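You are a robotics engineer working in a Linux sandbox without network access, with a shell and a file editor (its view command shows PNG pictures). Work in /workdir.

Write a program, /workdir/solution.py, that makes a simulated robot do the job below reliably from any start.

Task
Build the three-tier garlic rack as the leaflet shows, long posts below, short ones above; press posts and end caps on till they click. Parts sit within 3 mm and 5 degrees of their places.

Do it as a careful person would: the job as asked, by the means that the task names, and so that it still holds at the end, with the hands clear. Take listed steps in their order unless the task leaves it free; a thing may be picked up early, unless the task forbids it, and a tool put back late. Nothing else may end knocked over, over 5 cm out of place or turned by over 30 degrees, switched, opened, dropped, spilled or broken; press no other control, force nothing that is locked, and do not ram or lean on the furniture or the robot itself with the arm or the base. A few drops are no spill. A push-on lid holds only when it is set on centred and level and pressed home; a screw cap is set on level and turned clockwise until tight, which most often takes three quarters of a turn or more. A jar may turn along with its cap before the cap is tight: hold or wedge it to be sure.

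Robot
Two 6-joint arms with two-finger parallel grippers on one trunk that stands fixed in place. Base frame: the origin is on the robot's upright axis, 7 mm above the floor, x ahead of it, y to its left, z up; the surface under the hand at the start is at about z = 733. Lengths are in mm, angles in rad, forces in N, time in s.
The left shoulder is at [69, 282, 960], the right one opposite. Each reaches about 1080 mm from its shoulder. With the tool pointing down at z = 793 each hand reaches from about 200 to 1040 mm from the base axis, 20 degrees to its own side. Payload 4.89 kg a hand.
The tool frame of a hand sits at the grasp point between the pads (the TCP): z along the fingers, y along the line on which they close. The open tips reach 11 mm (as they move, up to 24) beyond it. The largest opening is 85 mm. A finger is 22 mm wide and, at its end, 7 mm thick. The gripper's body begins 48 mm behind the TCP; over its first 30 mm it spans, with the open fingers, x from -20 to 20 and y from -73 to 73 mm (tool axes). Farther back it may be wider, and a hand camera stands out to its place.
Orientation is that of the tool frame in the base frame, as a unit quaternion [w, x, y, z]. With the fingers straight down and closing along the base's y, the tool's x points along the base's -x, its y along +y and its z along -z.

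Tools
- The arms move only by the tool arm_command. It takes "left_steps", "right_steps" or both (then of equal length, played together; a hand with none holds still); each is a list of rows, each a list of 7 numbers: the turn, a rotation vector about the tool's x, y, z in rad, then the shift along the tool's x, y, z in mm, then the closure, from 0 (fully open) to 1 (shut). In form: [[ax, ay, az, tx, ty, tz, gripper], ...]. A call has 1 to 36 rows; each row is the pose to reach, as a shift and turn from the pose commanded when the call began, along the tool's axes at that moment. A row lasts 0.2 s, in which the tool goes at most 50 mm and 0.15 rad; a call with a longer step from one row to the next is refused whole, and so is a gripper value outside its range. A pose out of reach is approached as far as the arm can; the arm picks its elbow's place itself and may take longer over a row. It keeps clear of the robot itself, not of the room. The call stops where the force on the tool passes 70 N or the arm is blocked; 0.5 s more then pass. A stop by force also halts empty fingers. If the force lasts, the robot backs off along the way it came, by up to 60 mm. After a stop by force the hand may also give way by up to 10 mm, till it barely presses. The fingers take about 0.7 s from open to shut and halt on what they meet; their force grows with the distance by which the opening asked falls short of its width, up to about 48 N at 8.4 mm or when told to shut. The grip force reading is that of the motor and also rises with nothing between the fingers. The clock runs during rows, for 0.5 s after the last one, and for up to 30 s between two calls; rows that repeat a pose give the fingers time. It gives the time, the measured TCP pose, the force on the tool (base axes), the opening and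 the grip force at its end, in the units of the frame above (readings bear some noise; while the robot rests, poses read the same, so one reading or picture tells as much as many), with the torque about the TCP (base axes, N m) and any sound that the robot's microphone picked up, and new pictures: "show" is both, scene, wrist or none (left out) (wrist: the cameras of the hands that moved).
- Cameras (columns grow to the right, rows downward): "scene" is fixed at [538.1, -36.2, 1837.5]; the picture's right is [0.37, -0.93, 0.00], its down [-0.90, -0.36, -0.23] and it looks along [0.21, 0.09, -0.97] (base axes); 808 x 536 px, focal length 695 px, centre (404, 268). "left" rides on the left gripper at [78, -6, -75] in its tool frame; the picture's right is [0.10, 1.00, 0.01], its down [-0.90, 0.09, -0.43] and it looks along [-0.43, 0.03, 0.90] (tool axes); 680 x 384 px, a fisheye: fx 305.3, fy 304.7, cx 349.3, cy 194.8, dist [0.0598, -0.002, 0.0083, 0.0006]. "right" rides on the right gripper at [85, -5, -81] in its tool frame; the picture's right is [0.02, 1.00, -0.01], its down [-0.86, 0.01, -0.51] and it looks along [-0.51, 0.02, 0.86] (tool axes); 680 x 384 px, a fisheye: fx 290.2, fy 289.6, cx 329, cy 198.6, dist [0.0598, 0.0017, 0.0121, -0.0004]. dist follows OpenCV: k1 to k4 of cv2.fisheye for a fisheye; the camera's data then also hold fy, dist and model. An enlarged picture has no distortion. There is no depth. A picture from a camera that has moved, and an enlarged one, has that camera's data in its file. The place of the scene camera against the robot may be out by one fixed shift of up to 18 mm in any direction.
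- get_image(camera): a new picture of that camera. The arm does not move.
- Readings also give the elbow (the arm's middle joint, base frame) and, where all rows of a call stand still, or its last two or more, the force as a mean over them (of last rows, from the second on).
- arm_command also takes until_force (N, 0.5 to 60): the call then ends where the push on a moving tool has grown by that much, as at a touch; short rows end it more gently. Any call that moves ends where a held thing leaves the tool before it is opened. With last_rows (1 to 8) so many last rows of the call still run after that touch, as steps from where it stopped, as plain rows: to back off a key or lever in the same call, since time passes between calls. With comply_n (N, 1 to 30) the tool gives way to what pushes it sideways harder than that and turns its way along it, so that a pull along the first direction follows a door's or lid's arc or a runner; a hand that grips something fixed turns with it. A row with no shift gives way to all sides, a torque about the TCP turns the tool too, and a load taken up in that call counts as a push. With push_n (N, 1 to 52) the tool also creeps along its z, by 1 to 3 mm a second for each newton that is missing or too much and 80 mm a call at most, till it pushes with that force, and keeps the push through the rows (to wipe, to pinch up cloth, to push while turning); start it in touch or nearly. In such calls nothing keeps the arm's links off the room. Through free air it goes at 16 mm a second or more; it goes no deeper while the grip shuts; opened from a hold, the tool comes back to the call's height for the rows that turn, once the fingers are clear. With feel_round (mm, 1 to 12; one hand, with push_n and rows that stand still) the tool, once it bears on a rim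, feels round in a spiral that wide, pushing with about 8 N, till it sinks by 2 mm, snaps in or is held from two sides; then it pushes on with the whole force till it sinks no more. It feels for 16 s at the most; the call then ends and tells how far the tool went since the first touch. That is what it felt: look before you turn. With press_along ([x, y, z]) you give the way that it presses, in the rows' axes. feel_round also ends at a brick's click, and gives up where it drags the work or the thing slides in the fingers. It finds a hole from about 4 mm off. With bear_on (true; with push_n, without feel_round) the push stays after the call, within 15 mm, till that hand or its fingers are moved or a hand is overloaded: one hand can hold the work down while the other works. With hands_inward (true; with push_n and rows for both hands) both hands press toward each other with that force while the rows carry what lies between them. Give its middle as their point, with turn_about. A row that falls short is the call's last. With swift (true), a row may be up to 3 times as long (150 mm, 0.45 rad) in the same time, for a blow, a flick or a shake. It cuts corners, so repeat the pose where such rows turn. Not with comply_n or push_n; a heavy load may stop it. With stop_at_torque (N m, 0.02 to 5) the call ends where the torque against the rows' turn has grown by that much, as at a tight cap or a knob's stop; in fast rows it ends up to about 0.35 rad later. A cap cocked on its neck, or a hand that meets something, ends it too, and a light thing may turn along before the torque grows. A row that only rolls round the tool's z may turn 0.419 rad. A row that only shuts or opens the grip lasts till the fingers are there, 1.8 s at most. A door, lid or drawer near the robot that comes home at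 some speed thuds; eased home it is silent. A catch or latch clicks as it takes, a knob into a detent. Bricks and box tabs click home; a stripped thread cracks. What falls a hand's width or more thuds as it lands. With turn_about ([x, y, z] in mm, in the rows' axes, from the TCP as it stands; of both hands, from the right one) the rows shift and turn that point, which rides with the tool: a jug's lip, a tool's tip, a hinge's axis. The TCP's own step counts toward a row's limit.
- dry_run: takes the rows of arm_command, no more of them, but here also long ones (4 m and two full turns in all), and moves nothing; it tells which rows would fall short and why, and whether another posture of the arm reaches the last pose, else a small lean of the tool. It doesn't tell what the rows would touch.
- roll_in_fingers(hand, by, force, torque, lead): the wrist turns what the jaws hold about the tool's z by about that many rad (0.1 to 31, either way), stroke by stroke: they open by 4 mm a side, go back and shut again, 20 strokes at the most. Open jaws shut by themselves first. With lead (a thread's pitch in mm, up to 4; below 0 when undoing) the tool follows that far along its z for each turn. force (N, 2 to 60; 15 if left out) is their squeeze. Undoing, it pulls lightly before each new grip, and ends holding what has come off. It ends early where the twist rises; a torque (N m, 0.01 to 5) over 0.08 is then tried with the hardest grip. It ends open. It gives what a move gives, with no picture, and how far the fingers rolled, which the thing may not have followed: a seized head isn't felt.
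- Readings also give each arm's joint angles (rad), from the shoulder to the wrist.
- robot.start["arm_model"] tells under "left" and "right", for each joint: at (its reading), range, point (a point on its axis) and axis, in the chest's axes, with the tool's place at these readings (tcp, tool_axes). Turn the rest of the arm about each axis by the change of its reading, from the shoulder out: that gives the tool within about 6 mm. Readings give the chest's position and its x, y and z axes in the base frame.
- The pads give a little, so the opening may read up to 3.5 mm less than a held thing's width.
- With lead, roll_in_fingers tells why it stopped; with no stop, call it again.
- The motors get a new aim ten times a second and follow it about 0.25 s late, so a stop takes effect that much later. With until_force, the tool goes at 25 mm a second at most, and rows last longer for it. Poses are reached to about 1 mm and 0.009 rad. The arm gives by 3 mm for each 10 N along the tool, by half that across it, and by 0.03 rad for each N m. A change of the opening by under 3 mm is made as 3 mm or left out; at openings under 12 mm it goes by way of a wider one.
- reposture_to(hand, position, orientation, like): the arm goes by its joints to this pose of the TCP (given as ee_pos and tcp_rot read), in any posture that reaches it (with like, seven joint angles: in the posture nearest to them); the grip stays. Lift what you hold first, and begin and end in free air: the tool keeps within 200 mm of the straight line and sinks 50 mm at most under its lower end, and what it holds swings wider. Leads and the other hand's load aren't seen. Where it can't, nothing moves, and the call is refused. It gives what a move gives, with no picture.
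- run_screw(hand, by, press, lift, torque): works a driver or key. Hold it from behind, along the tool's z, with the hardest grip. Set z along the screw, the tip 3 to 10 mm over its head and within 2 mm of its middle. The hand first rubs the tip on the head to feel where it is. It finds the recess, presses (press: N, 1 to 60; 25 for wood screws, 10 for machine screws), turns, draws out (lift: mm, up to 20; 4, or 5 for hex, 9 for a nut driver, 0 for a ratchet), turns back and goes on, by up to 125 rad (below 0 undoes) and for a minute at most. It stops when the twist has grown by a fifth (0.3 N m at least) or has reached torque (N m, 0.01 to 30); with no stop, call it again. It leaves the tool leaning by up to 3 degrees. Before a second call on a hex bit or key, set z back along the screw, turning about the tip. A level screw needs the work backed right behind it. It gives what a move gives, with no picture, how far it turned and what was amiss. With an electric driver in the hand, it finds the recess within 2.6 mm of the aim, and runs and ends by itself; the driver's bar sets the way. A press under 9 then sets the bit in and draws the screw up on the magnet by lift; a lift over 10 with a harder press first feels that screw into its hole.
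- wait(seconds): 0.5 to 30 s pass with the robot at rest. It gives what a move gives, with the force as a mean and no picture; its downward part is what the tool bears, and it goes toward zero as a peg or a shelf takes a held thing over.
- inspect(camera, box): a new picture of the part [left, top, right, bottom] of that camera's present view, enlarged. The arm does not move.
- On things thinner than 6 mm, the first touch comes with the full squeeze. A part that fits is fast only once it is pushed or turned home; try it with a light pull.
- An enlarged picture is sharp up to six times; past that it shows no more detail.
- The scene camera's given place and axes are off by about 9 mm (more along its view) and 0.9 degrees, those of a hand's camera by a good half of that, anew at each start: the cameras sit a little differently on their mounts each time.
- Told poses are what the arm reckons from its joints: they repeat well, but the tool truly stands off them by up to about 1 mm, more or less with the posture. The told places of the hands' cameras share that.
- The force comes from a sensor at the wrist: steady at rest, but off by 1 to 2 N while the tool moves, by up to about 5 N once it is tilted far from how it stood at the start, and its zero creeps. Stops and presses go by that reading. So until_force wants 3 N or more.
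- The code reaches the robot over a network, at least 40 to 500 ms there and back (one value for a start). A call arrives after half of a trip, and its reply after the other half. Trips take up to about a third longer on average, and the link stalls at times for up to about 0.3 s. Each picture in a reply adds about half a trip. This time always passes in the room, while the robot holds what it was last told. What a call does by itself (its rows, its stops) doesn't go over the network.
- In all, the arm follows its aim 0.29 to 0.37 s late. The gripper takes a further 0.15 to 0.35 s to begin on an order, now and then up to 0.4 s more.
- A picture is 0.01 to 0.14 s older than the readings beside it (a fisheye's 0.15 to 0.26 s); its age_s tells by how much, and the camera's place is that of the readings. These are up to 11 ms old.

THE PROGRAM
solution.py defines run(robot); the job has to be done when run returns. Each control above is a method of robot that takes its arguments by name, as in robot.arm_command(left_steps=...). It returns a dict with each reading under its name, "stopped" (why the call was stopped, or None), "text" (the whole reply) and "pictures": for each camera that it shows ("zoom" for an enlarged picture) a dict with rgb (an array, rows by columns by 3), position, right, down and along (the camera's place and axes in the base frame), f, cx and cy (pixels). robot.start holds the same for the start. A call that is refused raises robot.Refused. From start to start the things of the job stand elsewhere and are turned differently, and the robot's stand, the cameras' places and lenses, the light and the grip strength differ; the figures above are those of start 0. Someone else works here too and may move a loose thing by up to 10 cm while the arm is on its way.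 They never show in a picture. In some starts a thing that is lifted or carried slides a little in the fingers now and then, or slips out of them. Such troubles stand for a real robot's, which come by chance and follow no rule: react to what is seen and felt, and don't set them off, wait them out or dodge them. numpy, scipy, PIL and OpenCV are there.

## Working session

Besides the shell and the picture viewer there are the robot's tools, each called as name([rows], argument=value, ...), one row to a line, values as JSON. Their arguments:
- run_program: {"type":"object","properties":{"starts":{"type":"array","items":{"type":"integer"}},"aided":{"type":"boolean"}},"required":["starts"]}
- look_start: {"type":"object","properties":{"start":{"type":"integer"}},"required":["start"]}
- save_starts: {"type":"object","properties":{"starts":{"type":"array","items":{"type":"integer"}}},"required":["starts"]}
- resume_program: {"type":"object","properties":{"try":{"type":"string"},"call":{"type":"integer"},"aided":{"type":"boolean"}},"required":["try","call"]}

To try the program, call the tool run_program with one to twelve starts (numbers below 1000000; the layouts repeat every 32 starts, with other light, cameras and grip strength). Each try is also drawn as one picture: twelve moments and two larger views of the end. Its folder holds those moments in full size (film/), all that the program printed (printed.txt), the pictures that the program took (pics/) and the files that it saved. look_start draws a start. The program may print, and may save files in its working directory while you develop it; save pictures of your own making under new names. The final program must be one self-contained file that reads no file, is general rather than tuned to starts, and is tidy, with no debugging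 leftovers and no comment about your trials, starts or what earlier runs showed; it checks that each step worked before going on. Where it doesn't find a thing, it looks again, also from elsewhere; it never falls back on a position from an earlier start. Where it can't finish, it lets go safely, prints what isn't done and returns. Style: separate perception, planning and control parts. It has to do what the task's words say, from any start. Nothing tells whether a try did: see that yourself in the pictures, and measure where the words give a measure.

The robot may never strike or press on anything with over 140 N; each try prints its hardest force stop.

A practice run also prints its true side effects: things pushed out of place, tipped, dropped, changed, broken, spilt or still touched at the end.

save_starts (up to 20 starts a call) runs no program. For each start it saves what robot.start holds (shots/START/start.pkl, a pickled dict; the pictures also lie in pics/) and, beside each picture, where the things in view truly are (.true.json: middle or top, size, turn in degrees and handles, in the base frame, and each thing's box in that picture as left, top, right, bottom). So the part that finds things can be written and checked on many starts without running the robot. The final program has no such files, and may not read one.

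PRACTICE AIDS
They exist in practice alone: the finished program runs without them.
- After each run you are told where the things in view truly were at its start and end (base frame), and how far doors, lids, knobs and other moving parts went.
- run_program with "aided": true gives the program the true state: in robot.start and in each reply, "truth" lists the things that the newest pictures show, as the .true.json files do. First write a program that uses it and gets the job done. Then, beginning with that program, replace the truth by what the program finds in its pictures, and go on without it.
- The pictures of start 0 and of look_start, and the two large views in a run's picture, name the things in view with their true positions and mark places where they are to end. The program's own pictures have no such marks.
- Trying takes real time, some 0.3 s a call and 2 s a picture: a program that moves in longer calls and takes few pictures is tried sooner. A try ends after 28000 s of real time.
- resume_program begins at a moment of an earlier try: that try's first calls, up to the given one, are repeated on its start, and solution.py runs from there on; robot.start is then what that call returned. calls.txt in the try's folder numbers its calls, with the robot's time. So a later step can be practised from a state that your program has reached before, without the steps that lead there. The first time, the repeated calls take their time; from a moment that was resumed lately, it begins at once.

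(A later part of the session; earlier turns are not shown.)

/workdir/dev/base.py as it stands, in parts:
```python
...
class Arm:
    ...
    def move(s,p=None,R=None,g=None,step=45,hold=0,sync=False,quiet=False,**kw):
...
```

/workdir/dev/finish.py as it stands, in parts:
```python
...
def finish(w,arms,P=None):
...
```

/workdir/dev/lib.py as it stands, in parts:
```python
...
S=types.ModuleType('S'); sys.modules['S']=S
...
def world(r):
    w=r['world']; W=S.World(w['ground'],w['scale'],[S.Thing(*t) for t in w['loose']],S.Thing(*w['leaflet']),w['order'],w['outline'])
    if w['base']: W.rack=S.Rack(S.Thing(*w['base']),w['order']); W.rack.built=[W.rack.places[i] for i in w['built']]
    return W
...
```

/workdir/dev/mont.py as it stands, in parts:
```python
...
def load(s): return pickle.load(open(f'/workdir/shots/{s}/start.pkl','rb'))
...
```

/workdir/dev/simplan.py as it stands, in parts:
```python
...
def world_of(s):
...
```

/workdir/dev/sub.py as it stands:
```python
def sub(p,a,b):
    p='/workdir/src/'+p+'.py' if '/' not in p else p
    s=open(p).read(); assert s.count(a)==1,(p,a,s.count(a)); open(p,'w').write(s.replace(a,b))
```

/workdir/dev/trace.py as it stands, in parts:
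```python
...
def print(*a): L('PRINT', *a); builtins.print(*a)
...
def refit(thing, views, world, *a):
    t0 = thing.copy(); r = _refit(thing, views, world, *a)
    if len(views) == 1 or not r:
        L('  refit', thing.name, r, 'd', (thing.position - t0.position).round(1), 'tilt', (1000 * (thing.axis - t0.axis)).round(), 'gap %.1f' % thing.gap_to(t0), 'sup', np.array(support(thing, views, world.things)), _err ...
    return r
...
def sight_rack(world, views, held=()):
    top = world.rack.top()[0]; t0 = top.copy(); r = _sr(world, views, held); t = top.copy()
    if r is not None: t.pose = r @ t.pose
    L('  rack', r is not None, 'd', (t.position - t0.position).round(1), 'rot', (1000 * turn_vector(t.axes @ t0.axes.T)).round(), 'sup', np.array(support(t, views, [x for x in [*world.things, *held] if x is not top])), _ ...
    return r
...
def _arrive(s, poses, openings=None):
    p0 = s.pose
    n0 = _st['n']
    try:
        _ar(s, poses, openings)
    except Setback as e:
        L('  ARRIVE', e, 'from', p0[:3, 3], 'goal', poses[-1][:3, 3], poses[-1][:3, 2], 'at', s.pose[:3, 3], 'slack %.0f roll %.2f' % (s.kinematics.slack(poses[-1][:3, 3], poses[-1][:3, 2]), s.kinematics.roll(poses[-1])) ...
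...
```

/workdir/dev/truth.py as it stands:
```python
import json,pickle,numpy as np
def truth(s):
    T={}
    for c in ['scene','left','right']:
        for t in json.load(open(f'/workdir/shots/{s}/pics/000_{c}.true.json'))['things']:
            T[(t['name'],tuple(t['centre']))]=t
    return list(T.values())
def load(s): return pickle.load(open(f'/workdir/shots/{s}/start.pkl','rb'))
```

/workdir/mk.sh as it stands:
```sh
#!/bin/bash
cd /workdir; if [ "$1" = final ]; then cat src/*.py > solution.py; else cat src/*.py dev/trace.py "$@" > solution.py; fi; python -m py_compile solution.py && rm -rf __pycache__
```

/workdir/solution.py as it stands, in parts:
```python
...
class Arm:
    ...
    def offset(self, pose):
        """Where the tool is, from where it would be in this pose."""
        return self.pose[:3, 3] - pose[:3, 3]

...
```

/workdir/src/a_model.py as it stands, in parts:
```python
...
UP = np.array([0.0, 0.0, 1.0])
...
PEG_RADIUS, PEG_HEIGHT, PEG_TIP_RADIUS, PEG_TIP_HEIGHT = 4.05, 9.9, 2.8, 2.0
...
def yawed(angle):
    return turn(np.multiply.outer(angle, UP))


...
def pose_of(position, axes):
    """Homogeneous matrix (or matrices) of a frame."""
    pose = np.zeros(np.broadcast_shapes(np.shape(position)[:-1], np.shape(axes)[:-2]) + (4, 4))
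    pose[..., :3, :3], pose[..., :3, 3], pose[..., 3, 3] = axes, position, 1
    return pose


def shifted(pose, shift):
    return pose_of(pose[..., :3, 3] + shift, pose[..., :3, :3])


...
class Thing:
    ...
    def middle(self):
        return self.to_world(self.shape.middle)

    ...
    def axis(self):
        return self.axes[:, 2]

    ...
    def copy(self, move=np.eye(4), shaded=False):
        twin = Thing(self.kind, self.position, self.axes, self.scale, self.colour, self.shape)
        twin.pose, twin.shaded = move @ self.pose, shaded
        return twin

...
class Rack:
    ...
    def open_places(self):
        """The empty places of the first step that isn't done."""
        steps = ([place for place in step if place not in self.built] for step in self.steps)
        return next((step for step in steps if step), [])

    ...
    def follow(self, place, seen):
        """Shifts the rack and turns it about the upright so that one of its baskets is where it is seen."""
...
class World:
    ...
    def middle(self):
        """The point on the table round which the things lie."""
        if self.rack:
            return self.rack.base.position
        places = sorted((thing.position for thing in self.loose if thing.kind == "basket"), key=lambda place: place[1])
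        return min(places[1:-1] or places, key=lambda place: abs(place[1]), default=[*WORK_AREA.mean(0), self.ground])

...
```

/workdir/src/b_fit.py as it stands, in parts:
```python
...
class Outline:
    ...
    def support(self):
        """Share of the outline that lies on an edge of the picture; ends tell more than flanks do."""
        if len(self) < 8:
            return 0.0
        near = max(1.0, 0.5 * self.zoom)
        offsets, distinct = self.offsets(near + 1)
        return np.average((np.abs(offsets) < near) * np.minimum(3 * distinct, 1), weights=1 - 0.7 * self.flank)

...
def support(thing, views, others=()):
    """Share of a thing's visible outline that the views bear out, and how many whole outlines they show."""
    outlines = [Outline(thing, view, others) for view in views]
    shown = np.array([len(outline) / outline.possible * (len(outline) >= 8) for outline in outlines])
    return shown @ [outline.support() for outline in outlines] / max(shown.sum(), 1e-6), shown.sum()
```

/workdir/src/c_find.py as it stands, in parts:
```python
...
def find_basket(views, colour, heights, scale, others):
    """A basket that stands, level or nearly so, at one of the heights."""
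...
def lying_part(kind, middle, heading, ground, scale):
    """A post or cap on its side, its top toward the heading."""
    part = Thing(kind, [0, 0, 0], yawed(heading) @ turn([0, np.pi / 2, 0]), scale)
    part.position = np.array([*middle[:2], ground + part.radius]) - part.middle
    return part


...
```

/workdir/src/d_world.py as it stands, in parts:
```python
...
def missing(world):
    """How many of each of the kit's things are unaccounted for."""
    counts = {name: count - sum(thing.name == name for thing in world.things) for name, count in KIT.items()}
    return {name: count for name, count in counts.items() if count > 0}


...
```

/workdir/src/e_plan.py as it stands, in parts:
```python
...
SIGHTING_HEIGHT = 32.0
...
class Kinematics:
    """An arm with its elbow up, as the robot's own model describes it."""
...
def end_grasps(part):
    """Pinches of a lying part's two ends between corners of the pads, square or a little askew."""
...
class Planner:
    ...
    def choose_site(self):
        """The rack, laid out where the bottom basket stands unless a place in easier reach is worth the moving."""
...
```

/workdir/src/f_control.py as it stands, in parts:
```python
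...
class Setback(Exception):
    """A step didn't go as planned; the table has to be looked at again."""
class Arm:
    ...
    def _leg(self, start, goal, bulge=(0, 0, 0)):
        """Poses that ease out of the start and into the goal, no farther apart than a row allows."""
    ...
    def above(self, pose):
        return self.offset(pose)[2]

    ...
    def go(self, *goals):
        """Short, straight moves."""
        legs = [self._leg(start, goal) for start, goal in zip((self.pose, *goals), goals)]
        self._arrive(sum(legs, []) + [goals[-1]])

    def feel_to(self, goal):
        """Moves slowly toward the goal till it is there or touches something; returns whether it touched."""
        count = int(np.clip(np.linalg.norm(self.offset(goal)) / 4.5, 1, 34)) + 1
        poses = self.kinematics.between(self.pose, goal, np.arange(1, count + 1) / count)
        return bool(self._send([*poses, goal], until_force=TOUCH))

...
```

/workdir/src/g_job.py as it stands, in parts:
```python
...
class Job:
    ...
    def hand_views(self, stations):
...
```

```bash
cd /workdir/dev && grep -n "take_stock" ../src/*.py trace.py && python - <<'E'
from sub import sub
sub('e_plan','(part.radius - 1.5) / np.sqrt(2)','(part.radius - 1) / np.sqrt(2)')
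sub('d_world','''def take_stock(world, views):
    """Confirms the known things and searches for the others: on the table, in the baskets and on the rack."""
    rack = world.rack
    if rack and rack.built and sight_rack(world, views) is None:
        top = rack.top()[0]
        seen = find_basket(views, top.colour, [top.position[2]], world.scale, [world.leaflet])
        if seen:
            rack.follow(top, seen)
    world.loose = [thing for thing in world.loose
                   if refit(thing, views, world, 0.38) or support(thing, views, world.things)[1] < 0.25]
    seats = rack.open_places() if rack else []
''','''def find_rack(world, views):
    """Finds what stands of the rack, wherever on the table it is now; returns whether the views show it."""
    if not (world.rack and world.rack.built) or sight_rack(world, views) is not None:
        return True
    top = world.rack.top()[0]
    seen = find_basket(views, top.colour, [top.position[2]], world.scale, [world.leaflet])
    if seen:
        world.rack.follow(top, seen)
    return seen is not None


def take_stock(world, views):
    """Confirms the loose things and searches for missing ones: on the table, in the baskets and on the rack."""
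    world.loose = [thing for thing in world.loose
                   if refit(thing, views, world, 0.38) or support(thing, views, world.things)[1] < 0.25]
    seats = world.rack.open_places() if world.rack else []
''')
sub('g_job','''            views += self.hand_views(stations)
            take_stock(self.world, views)
            if not missing(self.world):
                return
''','''            views += self.hand_views(stations)
            found = find_rack(self.world, views)
            take_stock(self.world, views)
            if found and not missing(self.world):
                return
        if not found:
            raise Setback("the rack isn't found")
''')
sub('g_job','''            arm.go(shifted(place, max(arm.above(place), 2 * PEG_HEIGHT) * UP), shifted(place, (PEG_HEIGHT + 5) * UP))
            arm.feel_to(shifted(place, -10 * UP))
''','''            arm.go(shifted(place, max(arm.above(place), 2 * PEG_HEIGHT) * UP))
            if not arm.feel_to(shifted(place, (PEG_HEIGHT + 5) * UP)):
                arm.feel_to(shifted(place, -10 * UP))
''')
sub('f_control','''    def go(self, *goals):
        """Short, straight moves."""
        legs = [self._leg(start, goal) for start, goal in zip((self.pose, *goals), goals)]
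        self._arrive(sum(legs, []) + [goals[-1]])
''','''    def go(self, goal):
        """A short, straight move."""
        self._arrive([*self._leg(self.pose, goal), goal])
''')
E
grep -n "\.go(" ../src/*.py; grep -n "def find_basket" -A32 ../src/c_find.py; awk 'length>120{print FILENAME": "FNR}' ../src/*.py
```

```text
../src/d_world.py:119:def take_stock(world, views):
../src/d_world.py:168:    take_stock(world, views)
../src/g_job.py:86:            take_stock(self.world, views)
trace.py:83:_ts = take_stock
trace.py:84:def take_stock(world, views):
../src/g_job.py:111:            arm.go(shifted(goal, arm.above(goal) * UP))
../src/g_job.py:115:            arm.go(shifted(arm.pose, 2 * UP))
../src/g_job.py:143:            arm.go(shifted(place, max(arm.above(place), 2 * PEG_HEIGHT) * UP))
../src/g_job.py:163:                arm.go(shifted(arm.pose, -arm.above(over) * UP))
../src/g_job.py:164:                arm.go(over)
../src/g_job.py:176:        arm.go(shifted(arm.pose, 2 * PEG_HEIGHT * UP))
../src/g_job.py:183:        arm.go(hover_pose(arm.pose, self.ground))
63:def find_basket(views, colour, heights, scale, others):
64-    """A basket that stands, level or nearly so, at one of the heights."""
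65-    best, best_support = None, 0.6
66-    for z in heights:
67-        for view in views:
68-            for guess in basket_guesses(view, colour, z, (scale,), others)[:1]:
69-                for freedom, bonus in ((ON_TABLE, 0.1), (FREE, 0.0)):
70-                    basket = guess.copy()
71-                    Adjustment([basket], views, freedom, others).run(15).run(4)
72-                    borne, shown = support(basket, views, others)
73-                    if borne + bonus > best_support and shown > 0.6:
74-                        best, best_support = basket, borne + bonus
75-                    if best_support > 0.92:
76-                        return best
77-    return best
78-
79-
80-def table_brightness(view):
81-    """Brightness of each pixel against that of the table round it."""
82-    light, peak = view.channel("white"), view.rgb.max(2)
83-    grey = (light > 0.8 * peak) & (light > 40)
84-    middle = np.zeros_like(grey)
85-    middle[grey.shape[0] // 6:-grey.shape[0] // 4, grey.shape[1] // 6:-grey.shape[1] // 6] = True
86-    level = np.median(light[grey & middle]) if (grey & middle).any() else 100.0
87-    table = (grey & (light > 0.72 * level) & (light < 1.25 * level)).astype(np.float32)
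88-    small = [cv2.GaussianBlur(cv2.resize(image, None, fx=0.125, fy=0.125, interpolation=cv2.INTER_AREA), (0, 0), 4)
89-             for image in (light * table, table)]
90-    return light / cv2.resize((small[0] + 0.02 * level) / (small[1] + 0.02), tuple(map(int, view.size)))
91-
92-
93-def whiteness(view, ground, others):
94-    """How white each pixel is (0 to 1); negative where the leaflet or the robot leaves that open."""
95-    pixels = np.dstack(np.meshgrid(*(np.arange(1.5, size, 4) for size in view.size)))
../src/e_plan.py: 488
```

```bash
cd /workdir/dev && python - <<'E'
from sub import sub
sub('e_plan','''        for shift in np.vstack([length * yawed(np.radians(np.arange(0, 360, 30)))[:, :, 0] for length in (30, 65, 110)]):
''','''        for shift in np.vstack([30 * COMPASS, 65 * COMPASS, 110 * COMPASS]):
''')
sub('e_plan','''    ring = yawed(np.radians(np.arange(0, 360, 30)))[:, :, 0]
    shifts = SIGHTING_HEIGHT * UP + np.vstack([0 * UP, 45 * ring, 90 * ring, 135 * ring, 180 * ring])
''','''    shifts = SIGHTING_HEIGHT * UP + np.vstack([0 * UP, 45 * COMPASS, 90 * COMPASS, 135 * COMPASS, 180 * COMPASS])
''')
sub('e_plan','''DOWNWARD = np.diag([-1.0, 1.0, -1.0])
''','''DOWNWARD = np.diag([-1.0, 1.0, -1.0])
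COMPASS = yawed(np.radians(np.arange(0, 360, 30)))[:, :, 0]
''')
E
cat par.sh; (time ./par.sh simplan.py) 2>&1 | cut -c1-260 | sort -n; python finish.py 2>&1 | cut -c1-220
```

```text
#!/bin/bash
# usage: par.sh script  -> runs layouts 0..31 on two cores
export OMP_NUM_THREADS=1 OPENBLAS_NUM_THREADS=1
python $1 $(seq 0 15) > o1.txt 2>&1 &
python $1 $(seq 16 31) > o2.txt 2>&1
wait; cat o1.txt o2.txt

0 site [833. -47.]->[833. -47.] lL20/0.1 lL0/0.0 lL0/0.0 lR10/0.0 yL10/0.0 sL20/0.3 sR10/0.0 sR0/0.0 sL0/0.0 rR0/0.0 cL30/0.4 cL10/0.1 cR20/0.2 cR10/0.1 n=14 t=1+5
real	2m24.423s
sys	0m2.631s
user	4m42.122s
1 site [805. -31.]->[805. -31.] lR10/0.0 lR0/0.0 lR0/0.0 lL20/0.1 rR0/0.0 sR20/0.1 sR20/0.1 sR0/0.0 sL0/0.0 yL10/0.0 cL20/0.2 cL10/0.1 cR20/0.2 cR10/0.1 n=14 t=1+6
2 site [867.  76.]->[867.  76.] lL30/0.3 lL0/0.0 lR10/0.0 lR0/0.0 yR20/0.4 sL30/0.4 sL0/0.0 sL0/0.0 *sR10/1.6 sR50/0.2 rL10/0.1 cL40/0.8 cR20/0.3 cL10/0.1 cL10/0.1 n=15 t=1+15
3 site [990.  90.]->[875. 150.] *sL0/0.0 *lL0/0.0 gL20/0.5 lL20/0.1 lL20/0.1 lL0/0.0 lL0/0.0 yR30/0.5 sL30/0.3 sL20/0.1 sL0/0.0 sL0/0.0 rL10/0.0 cL30/0.6 cL30/0.4 cL10/0.1 cL10/0.1 n=17 t=1+7
4 site [864.   3.]->[864.   3.] lR30/0.3 lR0/0.0 lL20/0.1 lL0/0.0 rL0/0.0 sR30/0.3 sL20/0.1 sL0/0.0 sR0/0.0 yR20/0.1 cR30/0.8 cL30/0.4 cL10/0.1 cR10/0.1 n=14 t=0+5
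5 site [837. -14.]->[837. -14.] lL20/0.1 lL0/0.0 lL0/0.0 lR10/0.0 yL0/0.1 sR30/0.3 sR0/0.0 sL0/0.0 sL0/0.0 rR10/0.1 cL30/0.7 cL10/0.1 cR10/0.2 cR10/0.1 n=14 t=1+6
6 site [857.  94.]->[857.  94.] lL20/0.1 lL0/0.0 lR20/0.1 lR0/0.0 rL0/0.0 sL30/0.4 sL0/0.0 sL0/0.0 sR20/0.1 yR20/0.3 cL30/0.6 cL30/0.4 cL10/0.1 cL10/0.1 n=14 t=1+5
7 site [853. -41.]->[853. -41.] lR20/0.1 lR0/0.0 lL0/0.0 lL10/0.0 rR0/0.1 sR20/0.2 sR0/0.0 sL20/0.1 sL0/0.0 yL10/0.2 cR30/0.5 cR10/0.1 cL20/0.2 cL10/0.1 n=14 t=1+5
8 site [827.  74.]->[827.  74.] lR20/0.1 lR0/0.0 lL0/0.0 lL0/0.0 rR0/0.0 sR30/0.7 sR0/0.0 sR10/0.1 sL10/0.0 yL0/0.0 cR30/0.4 cR10/0.1 cL10/0.2 cL10/0.1 n=14 t=0+6
9 site [ 890. -104.]->[ 890. -104.] lR30/0.3 lR10/0.0 lR0/0.0 lL10/0.0 rL20/0.4 sR40/0.7 sR10/0.0 sR0/0.0 sL20/0.1 yR10/0.1 cR40/0.8 cR20/0.2 cR20/0.2 cR10/0.1 n=14 t=0+5
10 site [882. -52.]->[882. -52.] *sR30/0.4 lL30/0.3 lL0/0.0 lR20/0.1 lR0/0.0 rL20/0.1 sL30/0.4 sR20/0.1 sR0/0.0 sL0/0.0 yR10/0.0 cL40/0.8 cR30/0.4 cR10/0.1 cL10/0.1 n=15 t=1+6
11 site [ 873. -123.]->[ 873. -123.] *sR30/0.4 lR20/0.2 lR10/0.0 lR0/0.0 lL10/0.0 rR0/0.0 sR10/0.0 sR0/0.0 sL30/0.5 *sR40/0.5 sR50/0.3 yL30/0.5 cR30/0.5 cR20/0.2 cR10/0.2 cR10/0.1 n=16 t=1+18
12 site [911.  -4.]->[911.  -4.] lL30/0.4 lL10/0.0 lR20/0.1 lR0/0.0 *sR34/3.5 yL20/0.3 sL50/0.2 sL10/0.0 sR90/2.2 sR10/0.0 rR20/0.1 cL40/0.9 cL20/0.2 cR20/0.2 cR10/0.1 n=15 t=1+18
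13 site [975. -92.]->[925. -50.] *cR10/0.0 gR10/0.4 lR40/0.7 lR10/0.0 lR0/0.0 lL20/0.1 rL20/0.2 sR40/0.8 sL30/0.4 sL10/0.0 sR10/0.0 yR20/0.4 cR40/1.8 cL30/0.4 cL20/0.2 cR20/0.2 n=16 t=0+5
14 site [918. -79.]->[918. -79.] lL40/0.8 lL10/0.0 lR10/0.1 lR0/0.0 yL20/0.4 sL40/0.5 sL20/0.1 sR20/0.1 sR0/0.0 rR20/0.2 cR40/1.2 cR20/0.2 cL20/0.2 cR10/0.1 n=14 t=0+6
15 site [881.  36.]->[881.  36.] lR30/0.3 lR0/0.0 lL20/0.1 lL0/0.0 yR10/0.1 sR30/0.3 sL20/0.1 sL0/0.0 sR0/0.0 rL10/0.0 cR40/0.8 cL30/0.4 cL10/0.1 cR10/0.1 n=14 t=1+5
16 site [ 961. -209.]->[ 900. -200.] *cR0/0.0 gR20/0.2 lR20/0.1 lR10/0.0 lR0/0.0 lR0/0.0 rL30/0.6 sL50/0.3 sR20/0.1 sR0/0.0 sR10/0.0 yR0/0.0 cR30/0.4 cR20/0.2 cR10/0.1 cR10/0.1 n=16 t=1+6
17 site [922. -91.]->[ 900. -150.] gR10/0.1 lR20/0.2 lR10/0.1 lR0/0.0 lL20/0.1 rR0/0.0 sR50/0.2 sR20/0.1 sR10/0.0 sR0/0.0 yR20/0.4 cR30/0.6 cR20/0.3 cR10/0.2 cR10/0.1 n=15 t=1+6
18 site [798. -74.]->[798. -74.] lR20/0.1 lR0/0.0 lR0/0.0 lR0/0.0 yR0/0.0 sR50/0.2 sR0/0.0 sR70/0.9 sL0/0.0 rL0/0.1 cL20/0.2 cL10/0.1 cR20/0.2 cR10/0.1 n=14 t=1+11
19 site [ 947. -205.]->[ 900. -200.] gR10/0.0 lR20/0.2 lR10/0.0 lR0/0.0 lR0/0.0 rR20/0.3 sR30/0.3 sR10/0.0 sR10/0.0 sR0/0.0 yR0/0.0 cR30/0.4 cR20/0.2 cR10/0.2 cR10/0.1 n=15 t=0+5
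20 site [956.  85.]->[900.  50.] gL20/0.3 lL30/0.3 lL0/0.0 lL10/0.0 lR20/0.1 yR20/0.1 sL30/0.3 sL10/0.0 sL0/0.0 sR20/0.1 rL20/0.3 cL40/0.9 cL20/0.2 cR20/0.3 cR10/0.1 n=15 t=1+5
21 site [ 889. -246.]->[ 889. -246.] *sR20/0.3 lR20/0.2 lR0/0.0 lR0/0.0 lR10/0.0 yR0/0.0 sR20/0.1 sR10/0.0 sR0/0.0 sR0/0.0 rR0/0.1 cR30/0.4 cR20/0.2 cR10/0.1 cR10/0.1 n=15 t=0+6
22 site [897. -18.]->[897. -18.] lR30/0.3 lR10/0.0 lL10/0.0 lR0/0.0 rL20/0.1 sR30/0.7 sR10/0.0 sR10/0.0 sL30/0.4 yR20/0.4 cR40/1.0 cR20/0.2 cL20/0.2 cL10/0.1 n=14 t=1+5
23 site [901. -84.]->[901. -84.] lR30/0.3 lR10/0.0 lR0/0.0 lL30/0.3 rR0/0.0 sR30/0.7 sR20/0.2 sR10/0.0 sL10/0.1 yL20/0.4 cR40/0.8 cR30/0.4 cR20/0.2 cR10/0.1 n=14 t=0+5
24 site [892.  43.]->[850.  50.] gL10/0.0 lL20/0.1 lL0/0.0 lR0/0.0 lR10/0.0 yR10/0.0 sL20/0.2 sL40/1.0 sL0/0.0 sL0/0.0 rL0/0.0 cL30/0.4 cL10/0.1 cR20/0.2 cR10/0.1 n=15 t=1+9
25 site [ 851. -116.]->[ 851. -116.] lR20/0.1 lR10/0.0 lR0/0.0 lR0/0.0 rL20/0.1 sR20/0.3 sR0/0.0 sR0/0.0 sL20/0.1 yR10/0.0 cR30/0.5 cR20/0.4 cR10/0.1 cR10/0.1 n=14 t=1+5
26 site [888. 107.]->[888. 107.] lL30/0.3 lL10/0.1 lL0/0.0 lL0/0.0 rR20/0.4 sR50/0.2 sL20/0.1 sR50/0.6 sL0/0.0 yL10/0.0 cL40/0.8 cL20/0.3 cL20/0.2 cL10/0.1 n=14 t=1+9
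27 site [925. 103.]->[900.  75.] gL20/0.2 lR50/1.5 lR20/0.1 lL20/0.1 lL0/0.0 yL0/0.1 sR30/0.4 sR10/0.1 sL20/0.1 sL0/0.0 rR20/0.4 cR40/0.8 cL30/0.4 cL20/0.2 cL10/0.1 n=15 t=1+5
28 site [851.  -7.]->[851.  -7.] lL20/0.1 lL0/0.0 lR10/0.0 lR0/0.0 rL0/0.0 sL20/0.1 sL0/0.0 sR50/0.3 sR20/0.1 yR10/0.1 cL30/0.4 cL10/0.1 cR20/0.2 cR10/0.1 n=14 t=1+10
29 site [901. -49.]->[875. -25.] gR20/0.1 lR20/0.1 lR0/0.0 lL20/0.1 lL0/0.0 yL10/0.1 sL20/0.1 sR20/0.1 sR0/0.0 sL0/0.0 rR10/0.1 cR20/0.4 cL30/0.4 cL10/0.1 cR10/0.1 n=15 t=1+5
30 site [924.  51.]->[900.  50.] gL10/0.1 *sR60/2.3 lR30/0.3 lR10/0.0 lL20/0.1 lL0/0.0 yL0/0.1 sR70/0.9 sL20/0.1 sL0/0.0 *sR10/0.1 sR50/0.2 rR20/0.3 cR30/0.4 cL30/0.4 cL10/0.1 cR10/0.1 n=17 t=1+27
31 site [971. -50.]->[875. -50.] gR20/0.3 lR20/0.2 lR0/0.0 lR0/0.0 lL10/0.0 rR0/0.0 sR30/0.3 sR0/0.0 sL20/0.2 sL0/0.0 yL20/0.1 cR30/0.7 cR10/0.2 cL20/0.2 cL10/0.1 n=15 t=1+5
cases/stuck_12_move_8.pkl False STUCK 2s
cases/stuck_193.pkl True SLIDE[-32. -56.] sL30/0.3 yL10/0.0 cL20/0.2 cL10/0.1 cR20/0.2 cR10/0.1 3s
cases/stuck_197.pkl False *sL15/2.1 sL50/0.2 rR10/0.1 cR20/0.2 cR10/0.1 cL10/0.1 STUCK 13s
cases/stuck_199.pkl True *lR80/3.2 lR20/0.1 rR0/0.1 sR20/0.2 sR0/0.0 sL20/0.1 sL0/0.0 yL10/0.2 cR30/0.5 cR10/0.1 cL20/0.2 cL10/0.1 6s
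cases/stuck_204.pkl True *sR34/4.0 sL50/0.3 rR20/0.1 cL40/0.9 cL20/0.2 cR20/0.2 cR10/0.1 8s
cases/stuck_209.pkl True *lL15/3.2 lR60/0.7 rR0/0.0 sR50/0.2 sR20/0.1 sR10/0.0 sR0/0.0 yR20/0.4 cR30/0.6 cR20/0.2 cR10/0.2 cR10/0.1 7s
cases/stuck_236.pkl True *sR19/3.8 sR50/0.2 rR20/0.1 cR20/0.2 cL20/0.3 cL10/0.1 cR10/0.1 9s
cases/stuck_9_drop_12.pkl True SLIDE[ 15. -26.] *cL30/0.4 cR50/0.4 4s
```

```bash
cd /workdir/dev && cat > mc12.py <<'E'
from simplan import *
from finish import finish
import copy
w0,_=world_of(12)
for i in map(int,sys.argv[1:]):
    if i%2: continue
    rng=np.random.default_rng(i); w=copy.deepcopy(w0); d=load(i); arms={}
    for a in S.SIDES:
        p=d['pictures'][a]; q=d[a+'_tcp_rot']; tool=S.pose_of(d[a+'_ee_pos'],S.Rotation.from_quat([*q[1:],q[0]]).as_matrix())
        arms[a]=S.Kinematics(d['arm_model'][a],np.array(d['chest position']),np.linalg.inv(tool)@S.pose_of(p['position'],np.column_stack([p['right'],p['down'],p['along']])))
    dz=rng.uniform(-12,12); w.ground+=dz
    for t in w.things: t.position[2]+=dz
    t=[t for t in w.loose if t.lying and t.middle[0]>1000][0]; h=np.arctan2(t.axis[1],t.axis[0])+rng.normal()*.06
    t.pose=S.lying_part(t.kind,t.middle+rng.normal(size=3)*2,h,w.ground,w.scale).pose
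    P=S.Planner(arms,w); w.rack=P.choose_site(); ok,out=finish(w,arms,P); print(i,ok,round(dz),arms['right'].camera[:3,3].round(),' '.join(out),flush=True)
E
./par.sh mc12.py | cut -c1-200
```

```text
0 True 3 [ 84.  -4. -81.] lL30/0.4 lL10/0.0 lR20/0.1 lR0/0.0 *sR34/3.6 yL20/0.3 sL50/0.2 sL10/0.0 sR90/2.2 sR10/0.0 rR20/0.1 cL40/1.1 cL20/0.2 cR20/0.2 cR10/0.1
2 True -6 [ 79.  -6. -77.] *sR25/4.4 lL30/0.4 lL10/0.0 lR20/0.1 lR0/0.0 yL20/0.3 sR70/1.5 sR90/2.2 sR10/0.0 sL10/0.0 rR20/0.1 cL40/0.9 cL20/0.2 cR20/0.2 cR10/0.1
4 True 11 [ 81.   3. -78.] lL30/0.4 lL10/0.0 lR20/0.1 lR0/0.0 *sR34/3.6 yL20/0.3 sL50/0.3 sL10/0.0 sR90/2.2 sR10/0.0 rR20/0.1 cL40/1.0 cL20/0.2 cR20/0.3 cR10/0.1
6 True 1 [ 82.   7. -76.] *sR6/3.2 lL30/0.4 lL10/0.0 lR20/0.1 lR0/0.0 yL20/0.3 sL40/0.7 sR90/2.2 sR70/1.0 sR10/0.0 rR20/0.1 cL40/0.9 cL20/0.2 cR20/0.2 cR10/0.1
8 True -4 [ 81.  -1. -81.] *sR24/3.4 lL30/0.4 lL10/0.0 lR20/0.1 lR0/0.0 yL20/0.3 sL10/0.0 sR90/2.2 sR10/0.0 *sR15/1.5 sL50/0.3 rR20/0.1 cL40/0.9 cL20/0.2 cR20/0.2 cR10/0.1
10 True 11 [ 80.  -6. -78.] *sR25/4.5 lL30/0.4 lL10/0.0 lR20/0.1 lR0/0.0 yL20/0.3 sR70/1.6 sR90/2.2 sR10/0.0 sL10/0.0 rR20/0.1 cL40/0.9 cL20/0.2 cR20/0.3 cR10/0.1
12 True -6 [ 74.   3. -77.] *sR13/4.6 lL30/0.4 lL10/0.0 lR20/0.1 lR0/0.0 yL20/0.3 sL50/0.3 sL10/0.0 sR90/2.2 sR10/0.0 rR20/0.1 cL40/0.9 cL20/0.2 cR20/0.2 cR10/0.1
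14 True 8 [ 78.  -0. -77.] *sR25/4.3 lL30/0.4 lL10/0.0 lR20/0.1 lR0/0.0 yL20/0.3 sR70/1.4 sR90/2.2 sR10/0.0 sL10/0.0 rR20/0.1 cL40/0.9 cL20/0.2 cR20/0.3 cR10/0.1
16 True 2 [ 81.   3. -75.] *sR13/4.8 lL30/0.4 lL10/0.0 lR20/0.1 lR0/0.0 yL20/0.3 sL50/0.3 sL10/0.0 sR90/2.2 sR10/0.0 rR20/0.1 cL40/0.9 cL20/0.2 cR20/0.2 cR10/0.1
18 True -2 [ 78.   6. -81.] lL30/0.4 lL10/0.0 lR20/0.1 lR0/0.0 *sR34/3.9 yL20/0.3 sL50/0.2 sL10/0.0 sR90/2.2 sR10/0.0 rR20/0.1 cL40/0.9 cL20/0.2 cR20/0.2 cR10/0.1
20 True -5 [ 78.  -4. -80.] *sR28/4.6 lL30/0.4 lL10/0.0 lR20/0.1 lR0/0.0 yL20/0.3 sR70/1.3 sR90/2.2 sR10/0.0 sL10/0.0 rR20/0.1 cL40/0.9 cL20/0.2 cR20/0.2 cR10/0.1
22 True -3 [ 75.   4. -76.] *sR24/3.4 lL30/0.4 lL10/0.0 lR20/0.1 lR0/0.0 yL20/0.3 sL10/0.0 sR90/2.2 sR10/0.0 *sR15/1.5 sL50/0.3 rR20/0.1 cL40/0.9 cL20/0.2 cR20/0.2 cR10/0.1
24 True -4 [ 78.   6. -76.] *sR25/4.2 lL30/0.4 lL10/0.0 lR20/0.1 lR0/0.0 yL20/0.3 sR70/1.4 sR90/2.2 sR10/0.0 sL10/0.0 rR20/0.1 cL40/0.9 cL20/0.2 cR20/0.2 cR10/0.1
26 True 0 [ 79.  -3. -78.] lL30/0.4 lL10/0.0 lR20/0.1 lR0/0.0 yL20/0.3 sL10/0.0 sR90/2.2 sR10/0.0 SLIDE[-32.  56.] *sR3/3.8 sR50/0.2 rR20/0.1 cR20/0.2 cL30/0.5 cL10/0.1 cR10/0.1
28 True 8 [ 83.  -5. -78.] *sR25/4.3 lL30/0.4 lL10/0.0 lR20/0.1 lR0/0.0 yL20/0.3 sL40/0.7 sL10/0.0 sR70/1.0 sR90/2.2 rR20/0.1 cL40/1.5 cL20/0.2 cR20/0.3 cR10/0.1
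30 True -6 [ 79.   2. -82.] *sR9/3.1 lL30/0.4 lL10/0.0 lR20/0.1 lR0/0.0 yL20/0.3 sR70/1.4 sR90/2.2 sR10/0.0 sL10/0.0 rR20/0.1 cL40/1.5 cL20/0.2 cR20/0.2 cR10/0.1
```

```bash
cd /workdir
./mk.sh && grep -c DROP solution.py; python -c "import solution"
```

```text
0
```

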